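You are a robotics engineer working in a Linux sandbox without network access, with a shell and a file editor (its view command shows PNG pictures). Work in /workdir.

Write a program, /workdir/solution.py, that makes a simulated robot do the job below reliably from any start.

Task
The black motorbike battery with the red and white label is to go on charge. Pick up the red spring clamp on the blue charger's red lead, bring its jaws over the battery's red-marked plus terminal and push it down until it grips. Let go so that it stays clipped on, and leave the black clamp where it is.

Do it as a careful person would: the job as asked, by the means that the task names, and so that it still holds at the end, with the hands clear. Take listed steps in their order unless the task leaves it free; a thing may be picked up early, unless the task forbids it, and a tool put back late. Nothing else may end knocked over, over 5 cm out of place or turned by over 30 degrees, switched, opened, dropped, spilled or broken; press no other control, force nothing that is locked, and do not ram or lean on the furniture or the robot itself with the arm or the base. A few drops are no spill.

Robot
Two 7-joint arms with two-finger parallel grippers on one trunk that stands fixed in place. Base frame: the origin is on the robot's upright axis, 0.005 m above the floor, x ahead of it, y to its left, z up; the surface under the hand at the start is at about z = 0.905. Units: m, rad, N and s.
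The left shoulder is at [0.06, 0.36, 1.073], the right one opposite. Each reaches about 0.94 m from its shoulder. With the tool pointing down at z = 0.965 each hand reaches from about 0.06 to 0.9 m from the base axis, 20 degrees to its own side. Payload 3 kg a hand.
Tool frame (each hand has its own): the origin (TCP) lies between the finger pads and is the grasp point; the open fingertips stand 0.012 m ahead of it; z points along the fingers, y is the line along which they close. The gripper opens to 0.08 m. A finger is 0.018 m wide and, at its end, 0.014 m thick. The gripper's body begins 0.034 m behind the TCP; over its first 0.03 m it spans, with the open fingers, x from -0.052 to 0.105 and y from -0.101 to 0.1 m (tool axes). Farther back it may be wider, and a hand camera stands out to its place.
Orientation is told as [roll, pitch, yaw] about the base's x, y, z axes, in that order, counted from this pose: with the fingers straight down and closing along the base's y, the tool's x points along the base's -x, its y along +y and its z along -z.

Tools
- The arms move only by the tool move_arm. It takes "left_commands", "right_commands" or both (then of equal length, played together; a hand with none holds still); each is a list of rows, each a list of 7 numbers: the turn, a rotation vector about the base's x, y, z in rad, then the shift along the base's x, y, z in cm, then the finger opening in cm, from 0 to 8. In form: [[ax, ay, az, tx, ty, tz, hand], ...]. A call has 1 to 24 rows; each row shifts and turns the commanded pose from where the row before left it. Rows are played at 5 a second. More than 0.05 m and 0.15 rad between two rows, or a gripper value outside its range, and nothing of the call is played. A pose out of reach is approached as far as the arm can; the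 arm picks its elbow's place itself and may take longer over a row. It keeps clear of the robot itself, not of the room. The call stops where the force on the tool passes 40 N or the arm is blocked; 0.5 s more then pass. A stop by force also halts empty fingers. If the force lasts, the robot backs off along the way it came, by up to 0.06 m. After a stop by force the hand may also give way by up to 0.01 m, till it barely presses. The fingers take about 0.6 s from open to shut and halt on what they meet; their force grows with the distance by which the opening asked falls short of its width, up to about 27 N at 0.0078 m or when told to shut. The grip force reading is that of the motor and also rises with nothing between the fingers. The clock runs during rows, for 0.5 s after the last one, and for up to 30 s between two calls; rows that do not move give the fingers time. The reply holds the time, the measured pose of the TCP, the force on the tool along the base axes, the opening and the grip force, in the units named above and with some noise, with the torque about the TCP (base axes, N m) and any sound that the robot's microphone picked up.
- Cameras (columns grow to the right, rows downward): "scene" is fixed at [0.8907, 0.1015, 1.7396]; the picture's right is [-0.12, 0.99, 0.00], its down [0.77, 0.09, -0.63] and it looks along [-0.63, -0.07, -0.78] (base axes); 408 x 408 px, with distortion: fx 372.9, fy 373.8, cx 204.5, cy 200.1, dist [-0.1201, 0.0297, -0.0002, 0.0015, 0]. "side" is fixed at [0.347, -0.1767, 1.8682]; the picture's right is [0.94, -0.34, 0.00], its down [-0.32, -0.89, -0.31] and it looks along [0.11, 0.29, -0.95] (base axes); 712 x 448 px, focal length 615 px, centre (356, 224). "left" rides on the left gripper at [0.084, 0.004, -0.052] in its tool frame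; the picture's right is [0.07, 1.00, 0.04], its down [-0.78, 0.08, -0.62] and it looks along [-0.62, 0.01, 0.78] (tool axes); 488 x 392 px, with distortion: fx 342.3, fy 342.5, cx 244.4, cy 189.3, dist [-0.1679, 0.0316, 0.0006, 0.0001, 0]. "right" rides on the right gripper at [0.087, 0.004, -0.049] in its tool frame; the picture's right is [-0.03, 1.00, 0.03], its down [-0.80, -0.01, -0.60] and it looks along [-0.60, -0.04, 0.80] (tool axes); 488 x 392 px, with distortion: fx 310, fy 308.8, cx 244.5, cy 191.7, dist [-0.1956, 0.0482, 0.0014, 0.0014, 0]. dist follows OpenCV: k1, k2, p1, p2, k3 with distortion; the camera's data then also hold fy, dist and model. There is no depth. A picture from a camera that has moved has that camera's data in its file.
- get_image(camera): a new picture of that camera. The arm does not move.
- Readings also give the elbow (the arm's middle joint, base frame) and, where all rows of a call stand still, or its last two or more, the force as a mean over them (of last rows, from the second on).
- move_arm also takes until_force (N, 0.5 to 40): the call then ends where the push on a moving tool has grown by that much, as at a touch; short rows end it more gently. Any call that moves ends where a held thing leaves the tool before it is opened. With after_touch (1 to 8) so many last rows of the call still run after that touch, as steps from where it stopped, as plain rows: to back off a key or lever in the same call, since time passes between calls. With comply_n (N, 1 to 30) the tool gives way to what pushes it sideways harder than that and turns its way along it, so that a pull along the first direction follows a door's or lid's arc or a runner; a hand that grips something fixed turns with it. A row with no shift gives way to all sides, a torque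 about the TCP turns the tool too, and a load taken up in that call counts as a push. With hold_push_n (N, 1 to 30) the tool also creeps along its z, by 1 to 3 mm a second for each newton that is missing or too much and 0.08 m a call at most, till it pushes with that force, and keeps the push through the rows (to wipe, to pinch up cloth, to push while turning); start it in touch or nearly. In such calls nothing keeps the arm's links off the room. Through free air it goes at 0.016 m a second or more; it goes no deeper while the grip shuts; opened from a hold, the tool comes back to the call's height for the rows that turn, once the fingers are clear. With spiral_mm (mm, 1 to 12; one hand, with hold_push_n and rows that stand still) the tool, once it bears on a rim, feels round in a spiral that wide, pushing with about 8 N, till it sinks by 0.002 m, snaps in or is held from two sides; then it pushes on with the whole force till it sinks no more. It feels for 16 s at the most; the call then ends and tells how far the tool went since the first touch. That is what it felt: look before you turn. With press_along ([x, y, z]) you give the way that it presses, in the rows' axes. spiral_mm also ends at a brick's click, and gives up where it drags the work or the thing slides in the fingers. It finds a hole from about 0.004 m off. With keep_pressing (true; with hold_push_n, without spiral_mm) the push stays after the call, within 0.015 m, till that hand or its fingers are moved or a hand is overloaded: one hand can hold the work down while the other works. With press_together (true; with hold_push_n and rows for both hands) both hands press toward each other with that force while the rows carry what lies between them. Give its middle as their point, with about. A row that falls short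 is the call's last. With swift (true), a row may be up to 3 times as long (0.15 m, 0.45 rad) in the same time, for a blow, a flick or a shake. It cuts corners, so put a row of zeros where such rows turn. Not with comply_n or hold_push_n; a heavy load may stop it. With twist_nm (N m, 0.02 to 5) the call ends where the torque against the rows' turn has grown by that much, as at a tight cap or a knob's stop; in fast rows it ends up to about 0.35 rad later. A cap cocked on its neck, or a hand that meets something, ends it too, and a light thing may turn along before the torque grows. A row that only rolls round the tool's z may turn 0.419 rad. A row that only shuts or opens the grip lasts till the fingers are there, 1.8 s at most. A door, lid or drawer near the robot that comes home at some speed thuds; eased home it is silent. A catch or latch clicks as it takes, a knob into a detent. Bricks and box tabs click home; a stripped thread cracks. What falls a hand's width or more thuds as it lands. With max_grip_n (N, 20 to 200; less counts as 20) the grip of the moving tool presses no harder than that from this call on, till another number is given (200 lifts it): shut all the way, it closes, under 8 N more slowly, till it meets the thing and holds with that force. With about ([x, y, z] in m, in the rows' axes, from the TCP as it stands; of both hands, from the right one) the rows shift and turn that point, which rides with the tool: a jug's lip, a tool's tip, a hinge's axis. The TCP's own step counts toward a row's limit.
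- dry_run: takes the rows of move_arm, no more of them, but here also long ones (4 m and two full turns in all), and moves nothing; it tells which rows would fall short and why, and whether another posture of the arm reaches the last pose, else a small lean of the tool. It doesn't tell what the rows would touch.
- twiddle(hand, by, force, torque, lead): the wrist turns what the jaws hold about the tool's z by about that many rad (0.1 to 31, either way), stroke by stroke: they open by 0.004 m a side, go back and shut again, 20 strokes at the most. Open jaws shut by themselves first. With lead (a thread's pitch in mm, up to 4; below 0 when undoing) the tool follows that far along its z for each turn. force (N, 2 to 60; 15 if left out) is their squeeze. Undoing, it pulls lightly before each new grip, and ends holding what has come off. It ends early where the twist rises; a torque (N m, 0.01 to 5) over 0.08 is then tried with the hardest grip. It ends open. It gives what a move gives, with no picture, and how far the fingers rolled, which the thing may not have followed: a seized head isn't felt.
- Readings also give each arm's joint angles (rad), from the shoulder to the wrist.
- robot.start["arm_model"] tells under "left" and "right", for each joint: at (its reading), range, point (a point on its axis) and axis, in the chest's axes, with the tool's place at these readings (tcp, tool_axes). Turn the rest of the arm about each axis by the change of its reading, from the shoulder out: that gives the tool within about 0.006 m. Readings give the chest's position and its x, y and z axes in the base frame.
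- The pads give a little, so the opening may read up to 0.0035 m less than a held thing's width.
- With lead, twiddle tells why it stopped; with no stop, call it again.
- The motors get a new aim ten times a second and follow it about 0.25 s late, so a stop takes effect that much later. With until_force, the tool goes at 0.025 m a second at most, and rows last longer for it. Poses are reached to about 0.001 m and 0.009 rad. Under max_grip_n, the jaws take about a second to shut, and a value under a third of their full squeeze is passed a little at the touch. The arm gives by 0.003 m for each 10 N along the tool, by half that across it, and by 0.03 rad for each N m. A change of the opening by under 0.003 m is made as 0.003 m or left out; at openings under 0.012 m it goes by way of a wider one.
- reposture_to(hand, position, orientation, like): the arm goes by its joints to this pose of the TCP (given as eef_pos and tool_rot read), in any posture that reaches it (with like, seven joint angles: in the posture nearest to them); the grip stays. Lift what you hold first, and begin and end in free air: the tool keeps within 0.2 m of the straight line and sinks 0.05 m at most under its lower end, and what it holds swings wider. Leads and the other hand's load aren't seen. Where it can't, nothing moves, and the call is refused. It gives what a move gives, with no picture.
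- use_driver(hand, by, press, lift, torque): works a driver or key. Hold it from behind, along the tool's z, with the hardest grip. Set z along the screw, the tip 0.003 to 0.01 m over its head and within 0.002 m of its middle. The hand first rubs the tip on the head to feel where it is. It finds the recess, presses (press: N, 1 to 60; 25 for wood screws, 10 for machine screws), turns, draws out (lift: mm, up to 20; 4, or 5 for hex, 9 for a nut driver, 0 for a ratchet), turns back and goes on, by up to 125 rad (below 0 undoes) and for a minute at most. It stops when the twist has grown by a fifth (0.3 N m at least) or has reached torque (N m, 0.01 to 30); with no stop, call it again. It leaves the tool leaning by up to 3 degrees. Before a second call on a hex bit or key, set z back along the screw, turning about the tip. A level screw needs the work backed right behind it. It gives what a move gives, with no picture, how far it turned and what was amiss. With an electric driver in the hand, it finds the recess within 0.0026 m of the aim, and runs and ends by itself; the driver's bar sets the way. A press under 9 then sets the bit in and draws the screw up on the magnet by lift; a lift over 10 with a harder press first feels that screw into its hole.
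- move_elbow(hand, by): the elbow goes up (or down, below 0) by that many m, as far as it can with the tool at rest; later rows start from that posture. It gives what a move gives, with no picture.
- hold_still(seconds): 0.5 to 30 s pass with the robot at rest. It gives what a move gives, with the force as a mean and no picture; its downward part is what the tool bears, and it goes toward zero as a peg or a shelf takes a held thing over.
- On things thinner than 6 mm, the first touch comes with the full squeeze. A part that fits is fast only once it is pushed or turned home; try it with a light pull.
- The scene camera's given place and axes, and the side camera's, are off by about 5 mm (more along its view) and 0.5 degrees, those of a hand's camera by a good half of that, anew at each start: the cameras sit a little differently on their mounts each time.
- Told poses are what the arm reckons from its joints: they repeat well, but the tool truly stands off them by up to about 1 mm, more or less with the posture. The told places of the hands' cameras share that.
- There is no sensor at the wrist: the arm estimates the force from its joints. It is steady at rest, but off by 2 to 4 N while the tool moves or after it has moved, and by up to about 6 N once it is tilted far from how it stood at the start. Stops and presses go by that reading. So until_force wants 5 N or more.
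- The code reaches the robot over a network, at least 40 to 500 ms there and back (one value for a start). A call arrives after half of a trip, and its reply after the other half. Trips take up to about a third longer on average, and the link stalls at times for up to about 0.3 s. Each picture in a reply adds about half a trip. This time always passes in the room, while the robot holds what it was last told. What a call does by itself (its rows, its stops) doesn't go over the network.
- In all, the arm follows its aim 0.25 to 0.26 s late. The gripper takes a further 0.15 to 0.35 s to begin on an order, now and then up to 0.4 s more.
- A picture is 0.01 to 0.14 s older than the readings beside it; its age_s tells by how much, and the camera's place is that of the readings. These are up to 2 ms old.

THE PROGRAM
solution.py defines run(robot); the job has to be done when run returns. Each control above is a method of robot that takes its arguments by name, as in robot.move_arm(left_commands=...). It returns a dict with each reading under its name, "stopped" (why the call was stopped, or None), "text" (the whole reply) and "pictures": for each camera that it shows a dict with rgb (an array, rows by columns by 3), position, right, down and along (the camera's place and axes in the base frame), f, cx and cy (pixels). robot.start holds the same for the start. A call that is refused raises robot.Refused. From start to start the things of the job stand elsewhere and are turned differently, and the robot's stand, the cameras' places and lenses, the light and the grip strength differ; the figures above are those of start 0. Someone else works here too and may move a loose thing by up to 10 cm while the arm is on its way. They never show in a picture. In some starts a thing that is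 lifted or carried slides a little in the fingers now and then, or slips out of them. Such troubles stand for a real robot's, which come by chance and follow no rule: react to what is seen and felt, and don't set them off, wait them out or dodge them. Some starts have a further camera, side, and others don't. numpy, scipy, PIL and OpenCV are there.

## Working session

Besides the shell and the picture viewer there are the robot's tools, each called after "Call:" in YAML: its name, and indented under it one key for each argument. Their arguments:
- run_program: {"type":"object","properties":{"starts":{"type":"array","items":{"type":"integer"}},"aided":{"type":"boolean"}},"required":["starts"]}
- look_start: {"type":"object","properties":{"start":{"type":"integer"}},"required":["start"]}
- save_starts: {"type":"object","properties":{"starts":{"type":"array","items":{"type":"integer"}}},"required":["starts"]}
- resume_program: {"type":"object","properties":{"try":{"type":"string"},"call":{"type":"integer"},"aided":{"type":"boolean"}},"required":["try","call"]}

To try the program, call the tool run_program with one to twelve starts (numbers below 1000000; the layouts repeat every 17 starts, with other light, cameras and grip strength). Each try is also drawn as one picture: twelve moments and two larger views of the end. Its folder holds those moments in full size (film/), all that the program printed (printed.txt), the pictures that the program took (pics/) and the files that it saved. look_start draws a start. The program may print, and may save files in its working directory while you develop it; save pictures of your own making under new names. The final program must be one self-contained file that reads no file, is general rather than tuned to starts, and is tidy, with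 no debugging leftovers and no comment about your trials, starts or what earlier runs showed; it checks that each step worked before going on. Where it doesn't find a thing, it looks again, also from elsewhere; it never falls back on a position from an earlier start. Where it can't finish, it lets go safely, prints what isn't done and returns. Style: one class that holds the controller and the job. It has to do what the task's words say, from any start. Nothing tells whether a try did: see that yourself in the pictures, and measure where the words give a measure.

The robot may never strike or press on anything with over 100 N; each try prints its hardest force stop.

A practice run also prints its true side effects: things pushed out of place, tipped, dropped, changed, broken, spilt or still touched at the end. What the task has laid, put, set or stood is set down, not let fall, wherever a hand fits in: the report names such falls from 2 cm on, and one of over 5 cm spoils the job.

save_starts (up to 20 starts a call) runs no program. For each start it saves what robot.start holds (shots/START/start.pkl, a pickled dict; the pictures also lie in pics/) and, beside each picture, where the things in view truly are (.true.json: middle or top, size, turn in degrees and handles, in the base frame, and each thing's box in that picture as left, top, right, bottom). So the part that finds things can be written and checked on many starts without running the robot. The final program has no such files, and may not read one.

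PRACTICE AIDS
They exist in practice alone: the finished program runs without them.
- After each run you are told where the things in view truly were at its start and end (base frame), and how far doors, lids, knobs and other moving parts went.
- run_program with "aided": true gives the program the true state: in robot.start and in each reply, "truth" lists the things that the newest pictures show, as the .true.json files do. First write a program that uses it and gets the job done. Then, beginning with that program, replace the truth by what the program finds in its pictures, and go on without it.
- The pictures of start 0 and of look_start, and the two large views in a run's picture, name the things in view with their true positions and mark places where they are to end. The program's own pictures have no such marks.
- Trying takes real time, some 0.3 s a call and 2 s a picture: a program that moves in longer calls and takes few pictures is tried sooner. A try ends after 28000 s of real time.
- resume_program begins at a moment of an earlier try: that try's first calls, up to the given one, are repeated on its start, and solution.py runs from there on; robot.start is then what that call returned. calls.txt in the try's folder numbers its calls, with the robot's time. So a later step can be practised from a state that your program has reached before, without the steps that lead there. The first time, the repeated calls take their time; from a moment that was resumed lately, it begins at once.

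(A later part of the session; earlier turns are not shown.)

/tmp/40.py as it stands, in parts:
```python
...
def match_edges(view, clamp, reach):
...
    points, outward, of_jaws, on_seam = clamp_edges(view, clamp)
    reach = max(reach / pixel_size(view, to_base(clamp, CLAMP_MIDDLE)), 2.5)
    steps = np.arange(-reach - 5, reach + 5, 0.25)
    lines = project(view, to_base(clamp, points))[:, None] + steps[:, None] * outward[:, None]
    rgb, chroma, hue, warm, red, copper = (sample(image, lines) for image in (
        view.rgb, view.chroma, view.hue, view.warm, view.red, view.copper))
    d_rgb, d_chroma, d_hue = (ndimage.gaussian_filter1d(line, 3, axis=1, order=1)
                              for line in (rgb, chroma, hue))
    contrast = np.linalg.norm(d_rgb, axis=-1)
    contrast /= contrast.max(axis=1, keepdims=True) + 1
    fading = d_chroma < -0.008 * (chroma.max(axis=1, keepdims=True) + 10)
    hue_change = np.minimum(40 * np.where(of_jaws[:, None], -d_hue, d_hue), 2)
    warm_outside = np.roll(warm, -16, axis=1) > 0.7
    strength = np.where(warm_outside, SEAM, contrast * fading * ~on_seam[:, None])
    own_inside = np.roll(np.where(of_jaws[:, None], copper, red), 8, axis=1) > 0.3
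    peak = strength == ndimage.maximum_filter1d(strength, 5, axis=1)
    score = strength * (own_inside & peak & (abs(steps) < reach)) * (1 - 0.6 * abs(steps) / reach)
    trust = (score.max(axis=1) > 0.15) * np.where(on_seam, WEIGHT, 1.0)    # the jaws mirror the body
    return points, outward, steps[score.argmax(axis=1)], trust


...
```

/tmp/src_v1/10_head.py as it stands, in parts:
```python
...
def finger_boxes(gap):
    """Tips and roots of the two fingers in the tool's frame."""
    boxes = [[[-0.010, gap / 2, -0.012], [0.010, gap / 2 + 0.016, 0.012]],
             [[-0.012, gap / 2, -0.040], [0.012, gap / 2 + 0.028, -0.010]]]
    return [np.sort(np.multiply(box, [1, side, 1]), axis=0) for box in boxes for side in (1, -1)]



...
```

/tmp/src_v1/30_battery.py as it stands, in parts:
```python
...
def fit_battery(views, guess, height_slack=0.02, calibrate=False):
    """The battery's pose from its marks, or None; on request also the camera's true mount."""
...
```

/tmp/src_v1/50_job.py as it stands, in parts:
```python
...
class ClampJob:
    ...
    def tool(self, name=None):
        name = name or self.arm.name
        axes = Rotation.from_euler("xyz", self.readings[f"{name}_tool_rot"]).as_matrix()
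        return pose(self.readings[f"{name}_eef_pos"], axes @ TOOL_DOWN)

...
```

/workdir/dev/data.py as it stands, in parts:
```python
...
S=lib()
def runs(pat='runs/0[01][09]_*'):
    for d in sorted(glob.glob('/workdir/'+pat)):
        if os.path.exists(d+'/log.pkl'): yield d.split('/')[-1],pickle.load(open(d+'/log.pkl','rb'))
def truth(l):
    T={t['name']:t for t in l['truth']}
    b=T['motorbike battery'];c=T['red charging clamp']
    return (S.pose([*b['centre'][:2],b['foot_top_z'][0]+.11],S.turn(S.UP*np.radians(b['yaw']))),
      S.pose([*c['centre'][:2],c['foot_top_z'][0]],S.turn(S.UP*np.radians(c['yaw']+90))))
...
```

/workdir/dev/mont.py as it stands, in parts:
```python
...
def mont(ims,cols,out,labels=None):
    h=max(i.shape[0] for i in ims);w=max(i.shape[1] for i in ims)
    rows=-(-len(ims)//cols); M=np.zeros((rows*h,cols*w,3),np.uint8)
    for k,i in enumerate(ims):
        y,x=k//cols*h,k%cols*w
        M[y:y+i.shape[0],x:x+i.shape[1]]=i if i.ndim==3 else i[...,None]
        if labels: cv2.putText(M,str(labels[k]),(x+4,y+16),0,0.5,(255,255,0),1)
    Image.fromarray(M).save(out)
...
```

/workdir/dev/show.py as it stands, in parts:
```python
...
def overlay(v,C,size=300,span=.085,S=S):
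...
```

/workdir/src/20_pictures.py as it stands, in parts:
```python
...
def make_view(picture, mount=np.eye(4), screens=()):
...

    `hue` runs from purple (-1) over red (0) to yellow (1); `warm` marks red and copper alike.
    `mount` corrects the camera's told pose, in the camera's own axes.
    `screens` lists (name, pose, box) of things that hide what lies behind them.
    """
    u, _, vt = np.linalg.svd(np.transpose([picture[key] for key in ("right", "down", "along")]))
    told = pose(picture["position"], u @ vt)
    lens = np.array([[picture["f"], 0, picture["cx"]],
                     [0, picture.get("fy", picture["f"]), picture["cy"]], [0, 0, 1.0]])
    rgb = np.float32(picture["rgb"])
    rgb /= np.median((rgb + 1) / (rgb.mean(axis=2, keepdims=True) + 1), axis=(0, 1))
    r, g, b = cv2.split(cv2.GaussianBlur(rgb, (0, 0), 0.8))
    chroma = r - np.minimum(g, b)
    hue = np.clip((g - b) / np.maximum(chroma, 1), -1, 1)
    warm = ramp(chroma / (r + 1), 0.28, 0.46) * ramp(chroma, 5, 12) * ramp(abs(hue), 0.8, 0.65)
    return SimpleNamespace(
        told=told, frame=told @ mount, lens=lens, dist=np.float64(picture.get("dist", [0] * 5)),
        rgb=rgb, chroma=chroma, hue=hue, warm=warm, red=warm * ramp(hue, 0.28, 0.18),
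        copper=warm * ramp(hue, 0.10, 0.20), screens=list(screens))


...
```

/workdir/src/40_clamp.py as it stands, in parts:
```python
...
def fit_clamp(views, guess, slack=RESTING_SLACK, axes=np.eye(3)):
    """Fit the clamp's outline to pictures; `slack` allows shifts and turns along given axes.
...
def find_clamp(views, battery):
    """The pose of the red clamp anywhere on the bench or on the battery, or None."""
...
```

```bash
cd /workdir && python3 - <<'E'
s=open('/tmp/40.py').read()
s=s.replace('''    strength = np.where(warm_outside, SEAM, contrast * fading * ~on_seam[:, None])
''','''    strength = np.where(on_seam[:, None], hue_change * warm_outside,
                        contrast * np.where(warm_outside, hue_change > 0.15, fading))
''').replace('WEIGHT','0.5')
open('/workdir/src/40_clamp.py','w').write(s)
E
python3 dev/evalhand.py; sed -i 's/ramp(hue, 0.10, 0.20)/ramp(hue, 0.05, 0.20)/' src/20_pictures.py; python3 dev/evalhand.py
cat > dev/t9.py <<'E'
from show import *
ims=[];lab=[]
for n,L in runs():
    L=[l for l in L if l['tag'].startswith('survey')][:4]; B,C=truth(L[0])
    V=[S.make_view(l['pic'],screens=[('finger',tool(l),b) for b in S.finger_boxes(.08)]) for l in L]
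    Bf=S.fit_battery(V,B).pose
    for v in V: v.screens.append(('battery',Bf,S.BATTERY_BOX))
    P=S.find_clamp(V,Bf); q=S.fit_clamp(V,P).quality if P is not None else 0; print(n,round(q,2),end='; ')
    if q<.87: ims+=[overlay(v,P if P is not None else C,230,.11) for v in V]; lab+=[n]*4
mont(ims,8,'dev/z.png',lab)
E
python3 dev/t9.py
```

```text
within [0.17 0.23 0.29 0.17 0.03] bias [ 0.24 -0.03  0.14  0.19  0.91] between [0.47 0.27 0.36 0.3  0.05] max [1.2  1.17 0.93 1.2  1.  ] minq 0.78
pressed [ 0.45 -0.07  0.53 -0.22] [0.37 0.34 0.39 0.29] [0.95 0.97 1.28 0.67] survey q 0.84 0.65
011_start0 -0.3 0.1 45.5 p0.7 q0.92 | -0.8 0.0 46.2 p0.6 q0.80 | -0.3 -0.1 45.5 p1.0 q0.83 | -0.3 0.2 45.6 p0.8 q0.73 | -0.3 0.5 47.9 p3.5 q0.59
011_start26 17.0 0.3 42.2 p17.9 q0.93 | 16.1 -0.1 42.0 p16.4 q0.93 | 16.0 0.0 42.0 p16.9 q0.93 | 15.2 0.1 42.9 p15.7 q0.88 | 14.9 -0.2 42.7 p16.0 q0.87
011_start3 7.4 -0.3 43.8 p9.0 q0.89 | 7.2 -0.3 44.2 p8.4 q0.87 | 6.8 -0.8 44.1 p8.3 q0.86 | 6.8 -0.2 43.8 p8.0 q0.83
within [0.17 0.23 0.29 0.17 0.03] bias [ 0.24 -0.03  0.15  0.19  0.91] between [0.47 0.27 0.36 0.29 0.05] max [1.2  1.17 0.96 1.19 1.  ] minq 0.78
pressed [ 0.45 -0.07  0.53 -0.21] [0.36 0.34 0.38 0.29] [0.95 0.97 1.26 0.65] survey q 0.86 0.67
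011_start0 -0.3 0.1 45.5 p0.7 q0.92 | -0.8 0.0 46.2 p0.6 q0.80 | -0.3 -0.1 45.5 p1.0 q0.83 | -0.4 0.2 45.7 p1.0 q0.75 | -0.3 0.5 47.9 p3.4 q0.61
011_start26 17.0 0.3 42.2 p17.9 q0.95 | 16.1 -0.1 42.0 p16.4 q0.93 | 16.0 0.0 42.0 p16.9 q0.93 | 15.2 0.0 42.9 p15.6 q0.89 | 14.9 -0.2 42.8 p16.0 q0.88
011_start3 7.4 -0.3 43.8 p9.1 q0.88 | 7.2 -0.4 44.2 p8.4 q0.87 | 6.8 -0.8 44.2 p8.4 q0.87 | 6.8 -0.2 43.8 p8.0 q0.83
009_start26 0.89; 009_start6 0.91; 010_start1 0.89; 010_start10 0.82; 010_start12 0.83; 010_start13 0.82; 010_start16 0.89; 010_start2 0.94; 010_start3 0.85; 010_start35 0.85; 010_start4 0.86; 010_start5 0.82; 010_start7 0.96; 010_start8 0.97; 
```

View /workdir/dev/z.png

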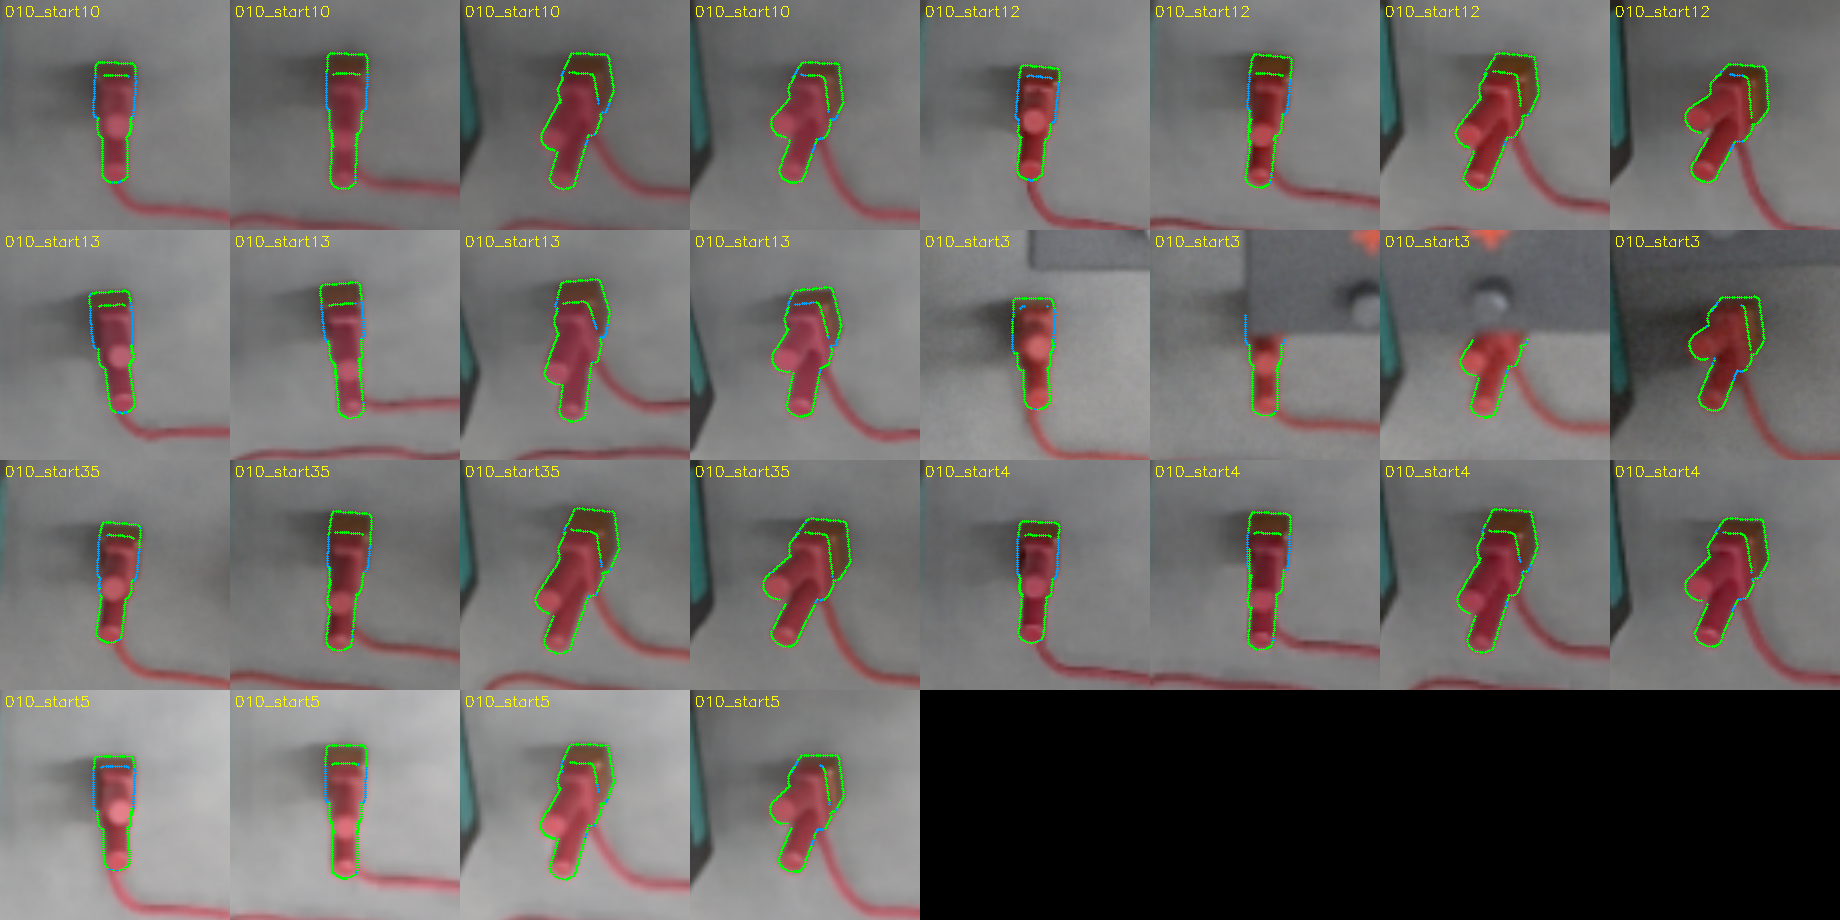

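```bash
cd /workdir && cat src/10_head.py src/20_pictures.py src/30_battery.py
```

```text
"""Clip the charger's red clamp onto the plus terminal of the motorbike battery.

Poses are 4 x 4 matrices in the base frame; lengths are in metres.
"""
from itertools import product
from types import SimpleNamespace

import cv2
import numpy as np
from scipy import ndimage
from scipy.optimize import least_squares
from scipy.spatial import cKDTree
from scipy.spatial.transform import Rotation

# The battery's frame: origin in the middle of the lid, x toward the plus end, z up.
BATTERY_BOX = np.array([[-0.0765, -0.045, -0.110], [0.0765, 0.045, 0.0]])
MARK_AT = {"plus": np.array([0.030, 0.0012, 0]), "minus": np.array([-0.0306, 0.0051, 0])}
MARK_BARS = {"plus": [(0.014, 0.003), (0.003, 0.014)], "minus": [(0.0125, 0.0058)]}
MARK_PATCH = 0.010                      # half the side of the bare square round a mark
MARK_COLOUR = np.float32([2, -1, 0])    # weights of R, G and B that make both marks bright
POST_TOP = np.array([0.055, 0.0, 0.014])

# The clamp's frame: origin under the jaws, z toward the handles, x along their spread.
CLAMP_BOX = np.array([[-0.016, -0.011, 0.0], [0.016, 0.011, 0.065]])
CLAMP_MIDDLE = np.array([0.0, 0.0, 0.04])
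RESTING_SLACK = (0.02, 0.02, 0.003, 0.03, 0.03, 1.0)    # shifts and turns along the base's axes
HELD_SLACK = (0.01, 0.003, 0.01, 0.005, 0.2, 0.005)     # the same along the tool's axes
GOOD_FIT = 0.65

UP = np.array([0.0, 0.0, 1.0])
TOOL_DOWN = np.diag([-1.0, 1.0, -1.0])
SIDE = {"right": -1.0, "left": 1.0}
WRIST_BACK, WRIST_ASIDE = 0.207, 0.088    # from the TCP to the wrist joint
EASY_STRETCH = 0.68                       # from the shoulder to the wrist joint
EASY_TWIST = 2.5                          # of the hand from the middle of its range
WIDE_OPEN = 0.08

ROUGH_BENCH_Z = 0.91    # only aims the first looks; the bench's height is then measured
SEARCH_CENTRES = [(0.53, 0.0), (0.68, 0.05), (0.40, 0.05), (0.55, 0.22), (0.55, -0.22)]
TRAVEL_HEIGHT = 0.155   # of the lowest point of hand and load over the bench
HOVER = 0.05            # of the open hand over its grasp
FINGER_ROOM = 0.022     # by which the open fingers stand wider than the clamp
GRASP_PITCHES = (0, 0.15, -0.15, 0.3, -0.3, 0.5, -0.5, -0.8, -0.92, 1.57, -1.57)
DETOUR_COST = 15        # of setting the clamp down to grip it anew
ELBOW_ROOM = np.array([[-0.06, -0.06, -0.03], [0.06, 0.06, -0.01]])
TOUCH_N = 7.0
PRESS_N = 32.0
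ATTEMPTS = 12


# ---------------------------------------------------------------- geometry

def pose(position=(0, 0, 0), axes=np.eye(3)):
    matrix = np.eye(4)
    matrix[:3, :3], matrix[:3, 3] = axes, position
    return matrix


def turn(vector):
    return Rotation.from_rotvec(vector).as_matrix()


def shifted(frame, shift):
    return pose(shift) @ frame


def to_base(frame, points):
    return np.asarray(points) @ frame[:3, :3].T + frame[:3, 3]


def to_local(frame, points):
    return (np.asarray(points) - frame[:3, 3]) @ frame[:3, :3]


def unit(vector):
    return vector / (np.linalg.norm(vector, axis=-1, keepdims=True) + 1e-12)


def turn_between(first, second):
    """The rotation vector that takes the axes of one pose to those of another."""
    return Rotation.from_matrix(second[:3, :3] @ first[:3, :3].T).as_rotvec()


def apart(first, second):
    """Distance and angle between two poses."""
    return (np.linalg.norm(second[:3, 3] - first[:3, 3]),
            np.linalg.norm(turn_between(first, second)))


def swing(start, end):
    """The shortest rotation vector from one unit vector to another."""
    axis = np.cross(start, end)
    return unit(axis) * np.arctan2(np.linalg.norm(axis), start @ end)


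def grid(*ticks):
    return np.stack(np.meshgrid(*ticks, indexing="ij"), axis=-1)


def corners(box):
    return grid(*np.transpose(box)).reshape(-1, 3)


def box_distance(points, box):
    """Signed distance of points from a box that is given by its low and high corner."""
    beyond = np.maximum(box[0] - points, points - box[1])
    return np.linalg.norm(np.maximum(beyond, 0), axis=-1) + np.minimum(beyond.max(axis=-1), 0)


def finger_boxes(gap):
    """Tips and roots of the two fingers in the tool's frame."""
    boxes = [[[-0.010, gap / 2, -0.012], [0.010, gap / 2 + 0.016, 0.012]],
             [[-0.012, gap / 2, -0.040], [0.012, gap / 2 + 0.028, -0.010]]]
    return [np.sort(np.multiply(box, [1, side, 1]), axis=0) for box in boxes for side in (1, -1)]



def hand_boxes(eye, gap):
    """Fingers, body, cable box, camera, bracket and wrist in the tool's frame."""
    return finger_boxes(gap) + [np.array(box) for box in (
        [[-0.030, -0.103, -0.120], [0.030, 0.103, -0.034]],
        [[-0.055, -0.020, -0.092], [-0.030, 0.020, -0.045]],
        eye + [[-0.012, -0.025, -0.040], [0.028, 0.025, 0.004]],
        [[0.030, -0.020, -0.105], [0.080, 0.020, -0.070]],
        [[-0.050, -0.095, -0.300], [0.050, 0.095, -0.110]])]


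def tilt_of(axis):
    return np.arccos(np.clip(axis[2], -1, 1))


def heading(vector):
    return np.arctan2(vector[1], vector[0])


def wrapped(angle):
    return (angle + np.pi) % (2 * np.pi) - np.pi
# ---------------------------------------------------------------- pictures

def ramp(values, zero, one):
    return np.clip((values - zero) / (one - zero), 0, 1)


def make_view(picture, mount=np.eye(4), screens=()):
    """A white-balanced picture with its camera and with maps of its colours.

    `hue` runs from purple (-1) over red (0) to yellow (1); `warm` marks red and copper alike.
    `mount` corrects the camera's told pose, in the camera's own axes.
    `screens` lists (name, pose, box) of things that hide what lies behind them.
    """
    u, _, vt = np.linalg.svd(np.transpose([picture[key] for key in ("right", "down", "along")]))
    told = pose(picture["position"], u @ vt)
    lens = np.array([[picture["f"], 0, picture["cx"]],
                     [0, picture.get("fy", picture["f"]), picture["cy"]], [0, 0, 1.0]])
    rgb = np.float32(picture["rgb"])
    rgb /= np.median((rgb + 1) / (rgb.mean(axis=2, keepdims=True) + 1), axis=(0, 1))
    r, g, b = cv2.split(cv2.GaussianBlur(rgb, (0, 0), 0.8))
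    chroma = r - np.minimum(g, b)
    hue = np.clip((g - b) / np.maximum(chroma, 1), -1, 1)
    warm = ramp(chroma / (r + 1), 0.28, 0.46) * ramp(chroma, 5, 12) * ramp(abs(hue), 0.8, 0.65)
    return SimpleNamespace(
        told=told, frame=told @ mount, lens=lens, dist=np.float64(picture.get("dist", [0] * 5)),
        rgb=rgb, chroma=chroma, hue=hue, warm=warm, red=warm * ramp(hue, 0.28, 0.18),
        copper=warm * ramp(hue, 0.05, 0.20), screens=list(screens))


def project(view, points, frame=None):
    """Pixels of points; what lies behind or far beside the camera lands outside the picture."""
    local = to_local(view.frame if frame is None else frame, points)
    x, y = np.moveaxis(local[..., :2] / np.maximum(local[..., 2:], 1e-4), -1, 0)
    k1, k2, p1, p2, k3 = view.dist
    r2 = np.minimum(x * x + y * y, 2.0)
    gain = 1 + r2 * (k1 + r2 * (k2 + r2 * k3)) + np.clip(2 * (p1 * y + p2 * x), -0.1, 0.1)
    bent = np.stack([x * gain + p2 * r2, y * gain + p1 * r2], axis=-1)
    return np.clip(bent, -9, 9) * view.lens.diagonal()[:2] + view.lens[:2, 2]


def pixel_size(view, point):
    return np.linalg.norm(point - view.frame[:3, 3]) / view.lens[0, 0]


def sample(image, pixels):
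    """Values of an image at pixels of any array shape; zero outside it."""
    flat = np.float32(pixels).reshape(-1, 2)
    rows = np.pad(flat, ((0, -len(flat) % 1024), (0, 0))).reshape(-1, 1024, 2)
    values = cv2.remap(image, rows, None, cv2.INTER_LINEAR) if len(flat) else image[:0]
    values = values.reshape(-1, *image.shape[2:])[:len(flat)]
    return values.reshape(*pixels.shape[:-1], *image.shape[2:])


def in_sight(view, points, thing=None):
    """Which points of a thing lie in the picture and behind no other thing."""
    pixels = project(view, points)
    seen = ((pixels > 4) & (pixels < np.subtract(view.warm.shape[::-1], 5))).all(axis=-1)
    for name, frame, box in view.screens:
        if name != thing:
            eye = to_local(frame, view.frame[:3, 3])
            ray = to_local(frame, points) - eye + 1e-12
            cuts = (box[0] - eye) / ray, (box[1] - eye) / ray
            enter, leave = np.minimum(*cuts).max(axis=-1), np.maximum(*cuts).min(axis=-1)
            seen &= np.maximum(enter, 0) > np.minimum(leave, 1)
    return seen


def sight_lines(view, pixels):
    """Unit directions through pixels, in the camera's axes."""
    flat = cv2.undistortPointsIter(np.float64(pixels).reshape(-1, 1, 2), view.lens, view.dist,
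                                   None, None, (cv2.TERM_CRITERIA_COUNT, 30, 0))
    return unit(np.insert(flat.reshape(np.shape(pixels)), 2, 1, axis=-1))


def raised_points(views, bench):
    """Points on the edges of what stands on the bench, by matching pictures at trial heights."""
    def window(image):
        return cv2.blur(image, (7, 7))

    heights = bench + np.arange(-0.003, 0.24, 0.003)
    rows, columns = views[0].warm.shape
    knots = grid((np.arange(50) + 0.5) * rows / 50, (np.arange(60) + 0.5) * columns / 60) - 0.5
    textures = []
    for view in views:
        grey = np.log(view.rgb.mean(axis=2) + 20)
        textures.append(cv2.GaussianBlur(grey, (0, 0), 1.0) - cv2.GaussianBlur(grey, (0, 0), 2.0))
    cloud = []
    for view, texture in zip(views, textures):
        eye, energy = view.frame[:3, 3], window(texture ** 2) + 1e-5
        rays = sight_lines(view, knots[..., ::-1]) @ view.frame[:3, :3].T
        rays /= np.minimum(rays[..., 2:], -0.05)
        match = np.zeros((len(heights), rows, columns), np.float32)
        for layer, height in zip(match, heights):
            scores = []
            for other, its_texture in zip(views, textures):
                if other is not view:
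                    pixels = np.float32(project(other, eye + rays * (height - eye[2])))
                    warped = cv2.remap(its_texture, cv2.resize(pixels, (columns, rows)), None,
                                       cv2.INTER_LINEAR)
                    scores.append(window(texture * warped)
                                  / np.sqrt(energy * (window(warped ** 2) + 1e-5)))
            layer[:] = np.mean(scores, axis=0)
        slope = np.hypot(*np.gradient(texture))
        on_edge = slope > 0.8 * cv2.dilate(slope, np.ones((7, 7)))
        best, height = match.max(axis=0), heights[match.argmax(axis=0)]
        sure = on_edge & (best > 0.8) & (best > match[:4].max(axis=0) + 0.25) & (height > bench + 0.015)
        cloud.append(eye + cv2.resize(rays, (columns, rows))[sure] * (height[sure, None] - eye[2]))
    points = np.vstack(cloud)
    support = sum(cKDTree(part).query(points)[0] < 0.004 for part in cloud)
    return np.unique(np.round(points[support >= 3] / 0.003), axis=0) * 0.003
# ---------------------------------------------------------------- the battery

def mark_template(name, yaw, step):
    ticks = np.arange(-round(MARK_PATCH / step), round(MARK_PATCH / step) + 1) * step
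    local = np.abs(grid(ticks, ticks) @ turn(UP * yaw)[:2, :2])
    depth = np.max([(np.divide(bar, 2) - local).min(axis=-1) for bar in MARK_BARS[name]], axis=0)
    return np.float32(ramp(depth, -step, step))


def battery_guesses(view, lid_z, step=0.001):
    """Poses at which one picture shows a plus and a minus as they lie on the lid."""
    plane = grid(np.arange(0.15, 1.0, step), np.arange(-0.55, 0.55, step), [lid_z])[:, :, 0]
    strength = sample(view.rgb, project(view, plane)) @ MARK_COLOUR
    spots = cv2.GaussianBlur(strength, (0, 0), 2) - cv2.GaussianBlur(strength, (0, 0), 8)
    guesses = []
    for yaw in np.arange(0, np.pi, np.pi / 24):
        plus, minus = (np.pad(cv2.matchTemplate(strength, mark_template(name, yaw, step),
                                                cv2.TM_CCOEFF_NORMED), 10) * (spots > 8)
                       for name in ("plus", "minus"))
        minus = cv2.dilate(minus, np.ones((11, 11)))
        for axes in (turn(UP * yaw), turn(UP * (yaw - np.pi))):
            offset = np.round(axes @ (MARK_AT["plus"] - MARK_AT["minus"]) / step).astype(int)
            score = np.minimum(plus, np.roll(minus, offset[:2], axis=(0, 1)))
            best = np.unravel_index(score.argmax(), score.shape)
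            guesses.append((score[best], pose(plane[best] - axes @ MARK_AT["plus"], axes)))
    guesses.sort(key=lambda guess: -guess[0])
    return [guess for guess in guesses[:3] if guess[0] > 0.55]


def spot_marks(views, battery, radius, step=0.00015):
    """Find the marks within a radius of where a pose of the battery puts them."""
    def band(image, blur):
        fine, coarse = (cv2.GaussianBlur(image, (0, 0), np.hypot(width, blur) / step)
                        for width in (0.0008, 0.004))
        return fine - coarse

    reach = round(radius / step)
    count = reach + round(MARK_PATCH / step)
    ticks = np.arange(-count, count + 1) * step
    patch = grid(ticks, ticks, [0.0])[:, :, 0]
    marks = []
    for view, (name, place) in product(views, MARK_AT.items()):
        strength = sample(view.rgb, project(view, to_base(battery, patch + place))) @ MARK_COLOUR
        blur = pixel_size(view, to_base(battery, place))
        score = cv2.matchTemplate(band(strength, 0), band(mark_template(name, 0, step), blur),
                                  cv2.TM_CCOEFF_NORMED)
        offset = np.subtract(np.unravel_index(score.argmax(), score.shape), reach)
        found = place + np.append(offset, 0) * step
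        rim = found + grid([-0.008, 0.008], [-0.008, 0.008], [0.0])
        whole = in_sight(view, to_base(battery, rim), "battery").all()
        if score.max() > 0.84 and whole and np.abs(offset).max() < reach:
            marks.append(SimpleNamespace(view=view, name=name, score=score.max(),
                                         pixel=project(view, to_base(battery, found))))
    return marks


def fit_battery(views, guess, height_slack=0.02, calibrate=False):
    """The battery's pose from its marks, or None; on request also the camera's true mount."""
    def unpack(x):
        return (pose(guess[:3, 3] + x[:3], turn(UP * x[3]) @ guess[:3, :3]),
                pose(x[4:7], turn(x[7:])))

    def misses(x):
        battery, mount = unpack(x)
        return np.array([project(mark.view, to_base(battery, MARK_AT[mark.name]),
                                 mark.view.told @ mount if calibrate else None) - mark.pixel
                         for mark in marks])

    slack = np.array([1, 1, height_slack, 1, 0.004, 0.004, 0.006, 0.005, 0.005, 0.005])
    x = np.zeros(10)
    for radius in (0.02, 0.012):
        marks = spot_marks(views, unpack(x)[0], radius)
        if not marks:
            return None
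        x = least_squares(lambda x: np.append(misses(x) / 0.7, x / slack), x,
                          x_scale=0.01, loss="soft_l1", f_scale=2).x
    marks = [mark for mark, miss in zip(marks, misses(x)) if np.linalg.norm(miss) < 3]
    if len(marks) < 3 or {mark.name for mark in marks} != set(MARK_AT):
        return None
    battery, mount = unpack(x)
    return SimpleNamespace(pose=battery, mount=mount, marks=marks)


def find_battery(views, lid_z):
    """The pose of the battery on which the pictures agree best, or None."""
    guesses = sorted((guess for view in views for guess in battery_guesses(view, lid_z)),
                     key=lambda guess: -guess[0])
    fits = [(score, fit_battery(views, guess)) for score, guess in guesses[:8]]
    ranked = [(score * sum(mark.score - 0.8 for mark in fit.marks), fit.pose)
              for score, fit in fits if fit and abs(fit.pose[2, 3] - lid_z) < 0.04]
    return max(ranked, key=lambda entry: entry[0])[1] if ranked else None
```

```bash
cd /workdir && cat src/40_clamp.py; cat dev/build.sh dev/trace.py
```

```text
# ---------------------------------------------------------------- the clamp

def rounded_box(half_x, half_y, bottom, top, radius):
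    ball = unit(grid(*[[-1, -0.01, 0.01, 1]] * 3).reshape(-1, 3))
    corner = np.where(ball > 0, [half_x, half_y, top], [-half_x, -half_y, bottom])
    return corner + radius * (ball - np.sign(ball))


def handle(root, lean, length, radius, bevel):
    angle = np.linspace(0, 2 * np.pi, 20, endpoint=False)
    rings = [np.column_stack([r * np.cos(angle), r * np.sin(angle), np.full(len(angle), z)])
             for r, z in ((radius, 0), (radius, length - bevel), (radius - bevel, length))]
    return to_base(pose(root, turn([0, lean, 0])), np.vstack(rings))


HANDLE = handle([0.0066, 0, 0.028], 0.172, 0.0376, 0.0058, 0.0015)
CLAMP_PARTS = {"jaws": rounded_box(0.0117, 0.0098, 0.0, 0.018, 0.0018),
               "body": rounded_box(0.0148, 0.0078, 0.0179, 0.0319, 0.0029),
               "handle": HANDLE, "other handle": HANDLE * [-1, 1, 1]}


def part_outline(view, clamp, part):
    """Evenly spaced points of a convex part on its outline, with the outline's sides."""
    pixels = project(view, to_base(clamp, part))
    ring = cv2.convexHull(np.float32(pixels), returnPoints=False)[:, 0]
    ring = np.append(ring, ring[0])
    sides = np.diff(pixels[ring], axis=0)
    normals = unit(sides[:, ::-1] * [1, -1])
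    along = np.append(0, np.cumsum(np.linalg.norm(sides, axis=1) + 1e-9))
    at = np.linspace(0, along[-1], 80, endpoint=False)
    points = np.column_stack([np.interp(at, along, column) for column in part[ring].T])
    return SimpleNamespace(points=points, outward=normals[np.searchsorted(along, at, "right") - 1],
                           normals=normals, limits=np.sum(normals * pixels[ring[:-1]], axis=1))


def clamp_edges(view, clamp):
    """Where the clamp should show an edge.

    Gives points on it, outward directions in the picture, which points belong to the jaws
    and which lie on the seam between jaws and body.
    """
    outlines = {name: part_outline(view, clamp, part) for name, part in CLAMP_PARTS.items()}
    from_above = to_local(clamp, view.frame[:3, 3])[2] > CLAMP_PARTS["body"][:, 2].min()
    front, back = ("body", "jaws") if from_above else ("jaws", "body")
    edges = []
    for name, own in outlines.items():
        points = to_base(clamp, own.points)
        beyond = project(view, points) + np.reshape([0.5, 3.0], (2, 1, 1)) * own.outward
        over = {key: (beyond @ other.normals.T < other.limits).all(axis=-1)
                for key, other in outlines.items() if key != name}
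        seam = over.pop(back) if name == front else np.zeros(beyond.shape[:2], bool)
        keep = (~np.any(list(over.values()), axis=(0, 1)) & (seam[0] == seam[1])
                & in_sight(view, points, "clamp"))
        edges.append((own.points[keep], own.outward[keep], np.full(keep.sum(), name == "jaws"),
                      seam[0, keep]))
    return [np.concatenate(column) for column in zip(*edges)]


def match_edges(view, clamp, reach):
    """The clamp's expected edges, how many pixels farther out they show, and how surely."""
    points, outward, of_jaws, on_seam = clamp_edges(view, clamp)
    reach = max(reach / pixel_size(view, to_base(clamp, CLAMP_MIDDLE)), 2.5)
    steps = np.arange(-reach - 5, reach + 5, 0.25)
    lines = project(view, to_base(clamp, points))[:, None] + steps[:, None] * outward[:, None]
    rgb, chroma, hue, warm, red, copper = (sample(image, lines) for image in (
        view.rgb, view.chroma, view.hue, view.warm, view.red, view.copper))
    d_rgb, d_chroma, d_hue = (ndimage.gaussian_filter1d(line, 3, axis=1, order=1)
                              for line in (rgb, chroma, hue))
    contrast = np.linalg.norm(d_rgb, axis=-1)
    contrast /= contrast.max(axis=1, keepdims=True) + 1
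    fading = d_chroma < -0.008 * (chroma.max(axis=1, keepdims=True) + 10)
    hue_change = np.minimum(40 * np.where(of_jaws[:, None], -d_hue, d_hue), 2)
    warm_outside = np.roll(warm, -16, axis=1) > 0.7
    strength = np.where(on_seam[:, None], hue_change * warm_outside,
                        contrast * np.where(warm_outside, hue_change > 0.15, fading))
    own_inside = np.roll(np.where(of_jaws[:, None], copper, red), 8, axis=1) > 0.3
    peak = strength == ndimage.maximum_filter1d(strength, 5, axis=1)
    score = strength * (own_inside & peak & (abs(steps) < reach)) * (1 - 0.6 * abs(steps) / reach)
    trust = (score.max(axis=1) > 0.15) * np.where(on_seam, 0.5, 1.0)    # the jaws mirror the body
    return points, outward, steps[score.argmax(axis=1)], trust


def fit_clamp(views, guess, slack=RESTING_SLACK, axes=np.eye(3)):
    """Fit the clamp's outline to pictures; `slack` allows shifts and turns along given axes.

    `quality` is the share of the outline in sight that lies on an edge of the right colours.
    """
    def moved(x):
        middle = to_base(guess, CLAMP_MIDDLE)
        return pose(middle + axes @ x[:3], turn(axes @ x[3:])) @ shifted(guess, -middle)

    x = np.zeros(6)
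    for reach in (0.008, 0.005, 0.003, 0.002, 0.001, 0.001):
        normal, pull = np.diag(np.power(slack, -2.0)), -x * np.power(slack, -2.0)
        nudged = [moved(x + nudge) for nudge in np.vstack([np.zeros(6), 1e-5 * np.eye(6)])]
        hits = []
        for view in views:
            points, outward, off, trust = match_edges(view, nudged[0], reach)
            pixels = project(view, [to_base(clamp, points) for clamp in nudged])
            slope = np.sum((pixels[1:] - pixels[0]) * outward, axis=-1) / 1e-5
            spread = max(1.0, 0.4 * reach / pixel_size(view, to_base(guess, CLAMP_MIDDLE)))
            weight = 0.5 * trust / (1 + (off / spread) ** 2)
            normal += slope * weight @ slope.T
            pull += slope * weight @ off
            hits.append((trust > 0) & (abs(off) < 1.5))
        x = x + np.linalg.solve(normal, pull)
    hits = np.concatenate(hits)
    return SimpleNamespace(pose=moved(x), quality=hits.sum() / max(len(hits), 60),
                           hidden=len(hits) < 60)


def seen_share(views, images, points):
    """The mean of one image a view at points, over the views that have them in sight."""
    seen = np.array([in_sight(view, points, "clamp") for view in views])
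    values = [sample(image, project(view, points)) for view, image in zip(views, images)]
    return np.sum(values * seen, axis=0) / np.maximum(seen.sum(axis=0), 2)


def thick_red(view):
    """Red patches that are wider than the lead."""
    disc = cv2.getStructuringElement(cv2.MORPH_ELLIPSE, (7, 7))
    return cv2.morphologyEx(view.red, cv2.MORPH_OPEN, disc)


def red_spots(views, places, count):
    """Places, well apart, where the pictures agree on a thick red thing, best with copper by it."""
    images = []
    for view in views:
        copper = cv2.erode(view.copper, np.ones((2, 2)))
        near_copper = cv2.dilate(copper, np.ones((35, 35)))
        images.append(cv2.GaussianBlur(thick_red(view), (0, 0), 2) * (0.5 + 0.5 * near_copper))
    score = seen_share(views, images, places)
    spots = []
    while len(spots) < count and score.max() > 0.3:
        spots.append(places[score.argmax()])
        score[np.linalg.norm((places - spots[-1])[:, :2], axis=1) < 0.04] = 0
    return spots


def resting_guesses(views, spot, ground):
    """The likeliest poses near a spot of a clamp that stands, lies flat or lies on edge."""
    red = np.vstack([grid([-0.011, 0.011], [-0.005, 0.005], [0.026]).reshape(-1, 3),
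                     grid([-0.010, 0.010], [0], [0.044]).reshape(-1, 3),
                     grid([-0.014, 0.014], [0], [0.062]).reshape(-1, 3)])
    copper = grid([-0.009, 0.009], [-0.007, 0.007], [0.002]).reshape(-1, 3)
    probes = [(red, [thick_red(view) + 0.3 * view.red for view in views]),
              (copper, [0.6 * view.warm - 0.3 * view.red for view in views])]
    ticks = np.arange(-0.024, 0.025, 0.004)
    middles = (grid(ticks, ticks, [0]) + [*spot[:2], ground]).reshape(-1, 1, 3)
    for tip, span in (([0, 0, 0], 1), ([np.pi / 2, 0, 0], 2), ([0, np.pi / 2, 0], 2)):
        axes = turn(np.outer(np.arange(0, span, 1 / 12) * np.pi, UP)) @ turn(tip)
        height = -((corners(CLAMP_BOX) - CLAMP_MIDDLE) @ axes[0, 2]).min()
        feet = middles + UP * height - axes @ CLAMP_MIDDLE
        score = sum(seen_share(views, images, feet[:, :, None] + points @ axes.transpose(0, 2, 1))
                    .mean(axis=-1) for points, images in probes)
        place, way = np.unravel_index(score.argmax(), score.shape)
        yield pose(feet[place, way], axes[way])


def find_clamp(views, battery):
    """The pose of the red clamp anywhere on the bench or on the battery, or None."""
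    lid = battery[2, 3]
    bench = lid + BATTERY_BOX[0, 2]
    heights = np.array([0.012, 0.027, 0.042])
    on_bench = grid(np.arange(0.2, 1.0, 0.005), np.arange(-0.55, 0.55, 0.005), bench + heights)
    on_lid = to_base(battery, grid(*(np.arange(-half, half, 0.005) for half in (0.08, 0.05)), heights))
    guesses = [guess for places, ground, count in ((on_bench, bench, 5), (on_lid, lid + 0.007, 2))
               for spot in red_spots(views, places.reshape(-1, 3), count)
               for guess in resting_guesses(views, spot, ground)]
    fits = sorted((fit_clamp(views, guess) for guess in guesses), key=lambda fit: -fit.quality)
    fits = [fit_clamp(views, fit.pose) for fit in fits[:3]]
    best = max(fits, key=lambda fit: fit.quality, default=None)
    return best.pose if best and best.quality > GOOD_FIT else None
#!/bin/bash
# usage: build.sh [extra files...]
cd /workdir
python3 - "$@" <<'P'
import glob,sys
s='\n\n'.join(open(f).read().rstrip('\n')+'\n' for f in sorted(glob.glob('src/*.py')))
for f in sys.argv[1:]: s+=open(f).read()
open('solution.py','w').write(s); compile(s,'solution.py','exec'); print(len(s.splitlines()),'lines')
P


# ======== development tracing (not part of the final program)
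import pickle as _pk, sys as _sys, time as _time, traceback as _tb, os as _os
np.set_printoptions(precision=2, suppress=True, linewidth=220)
_LOG=[]; _T={}
class _Spy:
    def __init__(s,r): s._r=r; s.start=r.start; s.Refused=r.Refused; s.note(r.start)
    def note(s,rep):
        for t in rep.get('truth',[]) or []: _T[t['name']]=t
    def __getattr__(s,n):
        f=getattr(s._r,n)
        def g(**k):
            rep=f(**k); s.note(rep)
            if n=='get_image': s.pic=rep['pictures'][k['camera']]
            if n=='dry_run' and 'fall short' in rep['text']: print('   dry:',rep['text'][:160].replace('\n',' '))
            if n=='move_arm' and (rep['stopped'] or rep.get('heard')): print('   t=%.1f'%rep['time_s'],'STOP',str(rep['stopped'])[:100],'| heard',rep.get('heard'),k.get('until_force'))
            return rep
        return g
def _true():
    if 'motorbike battery' not in _T or 'red charging clamp' not in _T: return None
    b=_T['motorbike battery'];c=_T['red charging clamp']
    return pose([*b['centre'][:2],b['foot_top_z'][0]+.11],turn(UP*np.radians(b['yaw']))),c
def _wrap(name):
    f=getattr(ClampJob,name)
    def g(self,*a,**k):
        t0=_time.process_time(); r=f(self,*a,**k); tr=_true(); x=''
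        if name=='look':
            _LOG.append(dict(tag=_sys._getframe(1).f_code.co_name if _sys._getframe(1).f_code.co_name!='look_from' else _sys._getframe(2).f_code.co_name,cam=self.arm.name,pic=self.robot.pic,truth=list(_T.values()),tool=self.tool(),grip=self.grip,battery=self.battery,clamp=self.clamp,mount=self.arm.mount,screens=list(r.screens),st={k:v for k,v in self.readings.items() if k not in('pictures','truth','arm_model')})); return r
        if name in('locate_battery','measure_battery'): x=f'{self.battery[:3,3]*1e3} yaw {np.degrees(heading(self.battery[:3,0])):.1f}'+(f' err {(self.battery-tr[0])[:3,3]*1e3}' if tr else '')
        if name=='calibrate_on': x=f'{r is not None} {self.arm.mount[:3,3]*1e3} {np.degrees(turn_between(np.eye(4),self.arm.mount))}'
        if name in('locate_clamp','follow_clamp'): m=to_base(self.clamp,[0,0,.0325]); x=f'{m*1e3} z {self.clamp[:3,2]} y {self.clamp[:3,1]} q {_Q[-1]:.2f}'+(f' err {(m-tr[1]["centre"])*1e3} tilt {tr[1]["tilt"]}' if tr else '')
        if name=='grasps': x=a[0].name+' '+' | '.join(f'{o.cost:.1f} w{o.width*1e3:.0f} h{o.hold[2,3]*1e3:.0f} p{np.arctan2(o.hold[2,0],-o.hold[2,2]):.2f} yaw{self.yaw_and_lean(self.grasp_pose(o.hold),a[0])[0]:.1f}' for o in r[:4])
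        if name=='measure_grip': c=self.tool()@self.grip; x=f'foot {self.grip[:3,3]*1e3} pitch {np.degrees(np.arctan2(*-self.grip[[0,2],2])):.1f} q {_Q[-1]:.2f} miss {(c-self.on_post(0))[:3,3]*1e3} tilt {np.degrees(tilt_of(c[:3,2])):.1f}'+(f' TRUE miss {(tr[1]["centre"]-to_base(tr[0],POST_TOP)-UP*.0325)*1e3} tilt {tr[1]["tilt"]}' if tr else '')
        if name=='plan_press': x='None' if r is None else f'yaw {self.yaw_and_lean(r,self.arm)[0]:.2f} lean {self.yaw_and_lean(r,self.arm)[2]} stretch {self.stretch(r,self.arm):.3f}'
        if name=='set_fingers': x=f'{a} gap {self.gap()} F {self.readings[self.arm.name+"_gripper_force"]}'
        if name=='stays_on': x=f'{r} q {_Q[-1]:.2f}'
        print('t=%.1f'%self.readings['time_s'],name,'(%.1fs)'%(_time.process_time()-t0),x); return r
    setattr(ClampJob,name,g)
for _n in 'look locate_battery measure_battery calibrate_on locate_clamp follow_clamp grasps measure_grip plan_press set_fingers stays_on press_home set_down'.split(): _wrap(_n)
_Q=[0]; _fc=fit_clamp
def fit_clamp(*a,**k):
    r=_fc(*a,**k); _Q.append(r.quality); return r
def _main(job): job.run()
def run(robot):
    _sys.stdout=open('out.txt','w')
    try: _main(ClampJob(_Spy(robot)))
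    except Exception: _tb.print_exc(file=_sys.stdout)
    finally:
        _pk.dump(_LOG,open('log.pkl','wb')); _sys.stdout.close(); _sys.stdout=_sys.__stdout__
        print(''.join(l for l in open('out.txt') if not l.startswith(('t=','   ')))[-600:])
```

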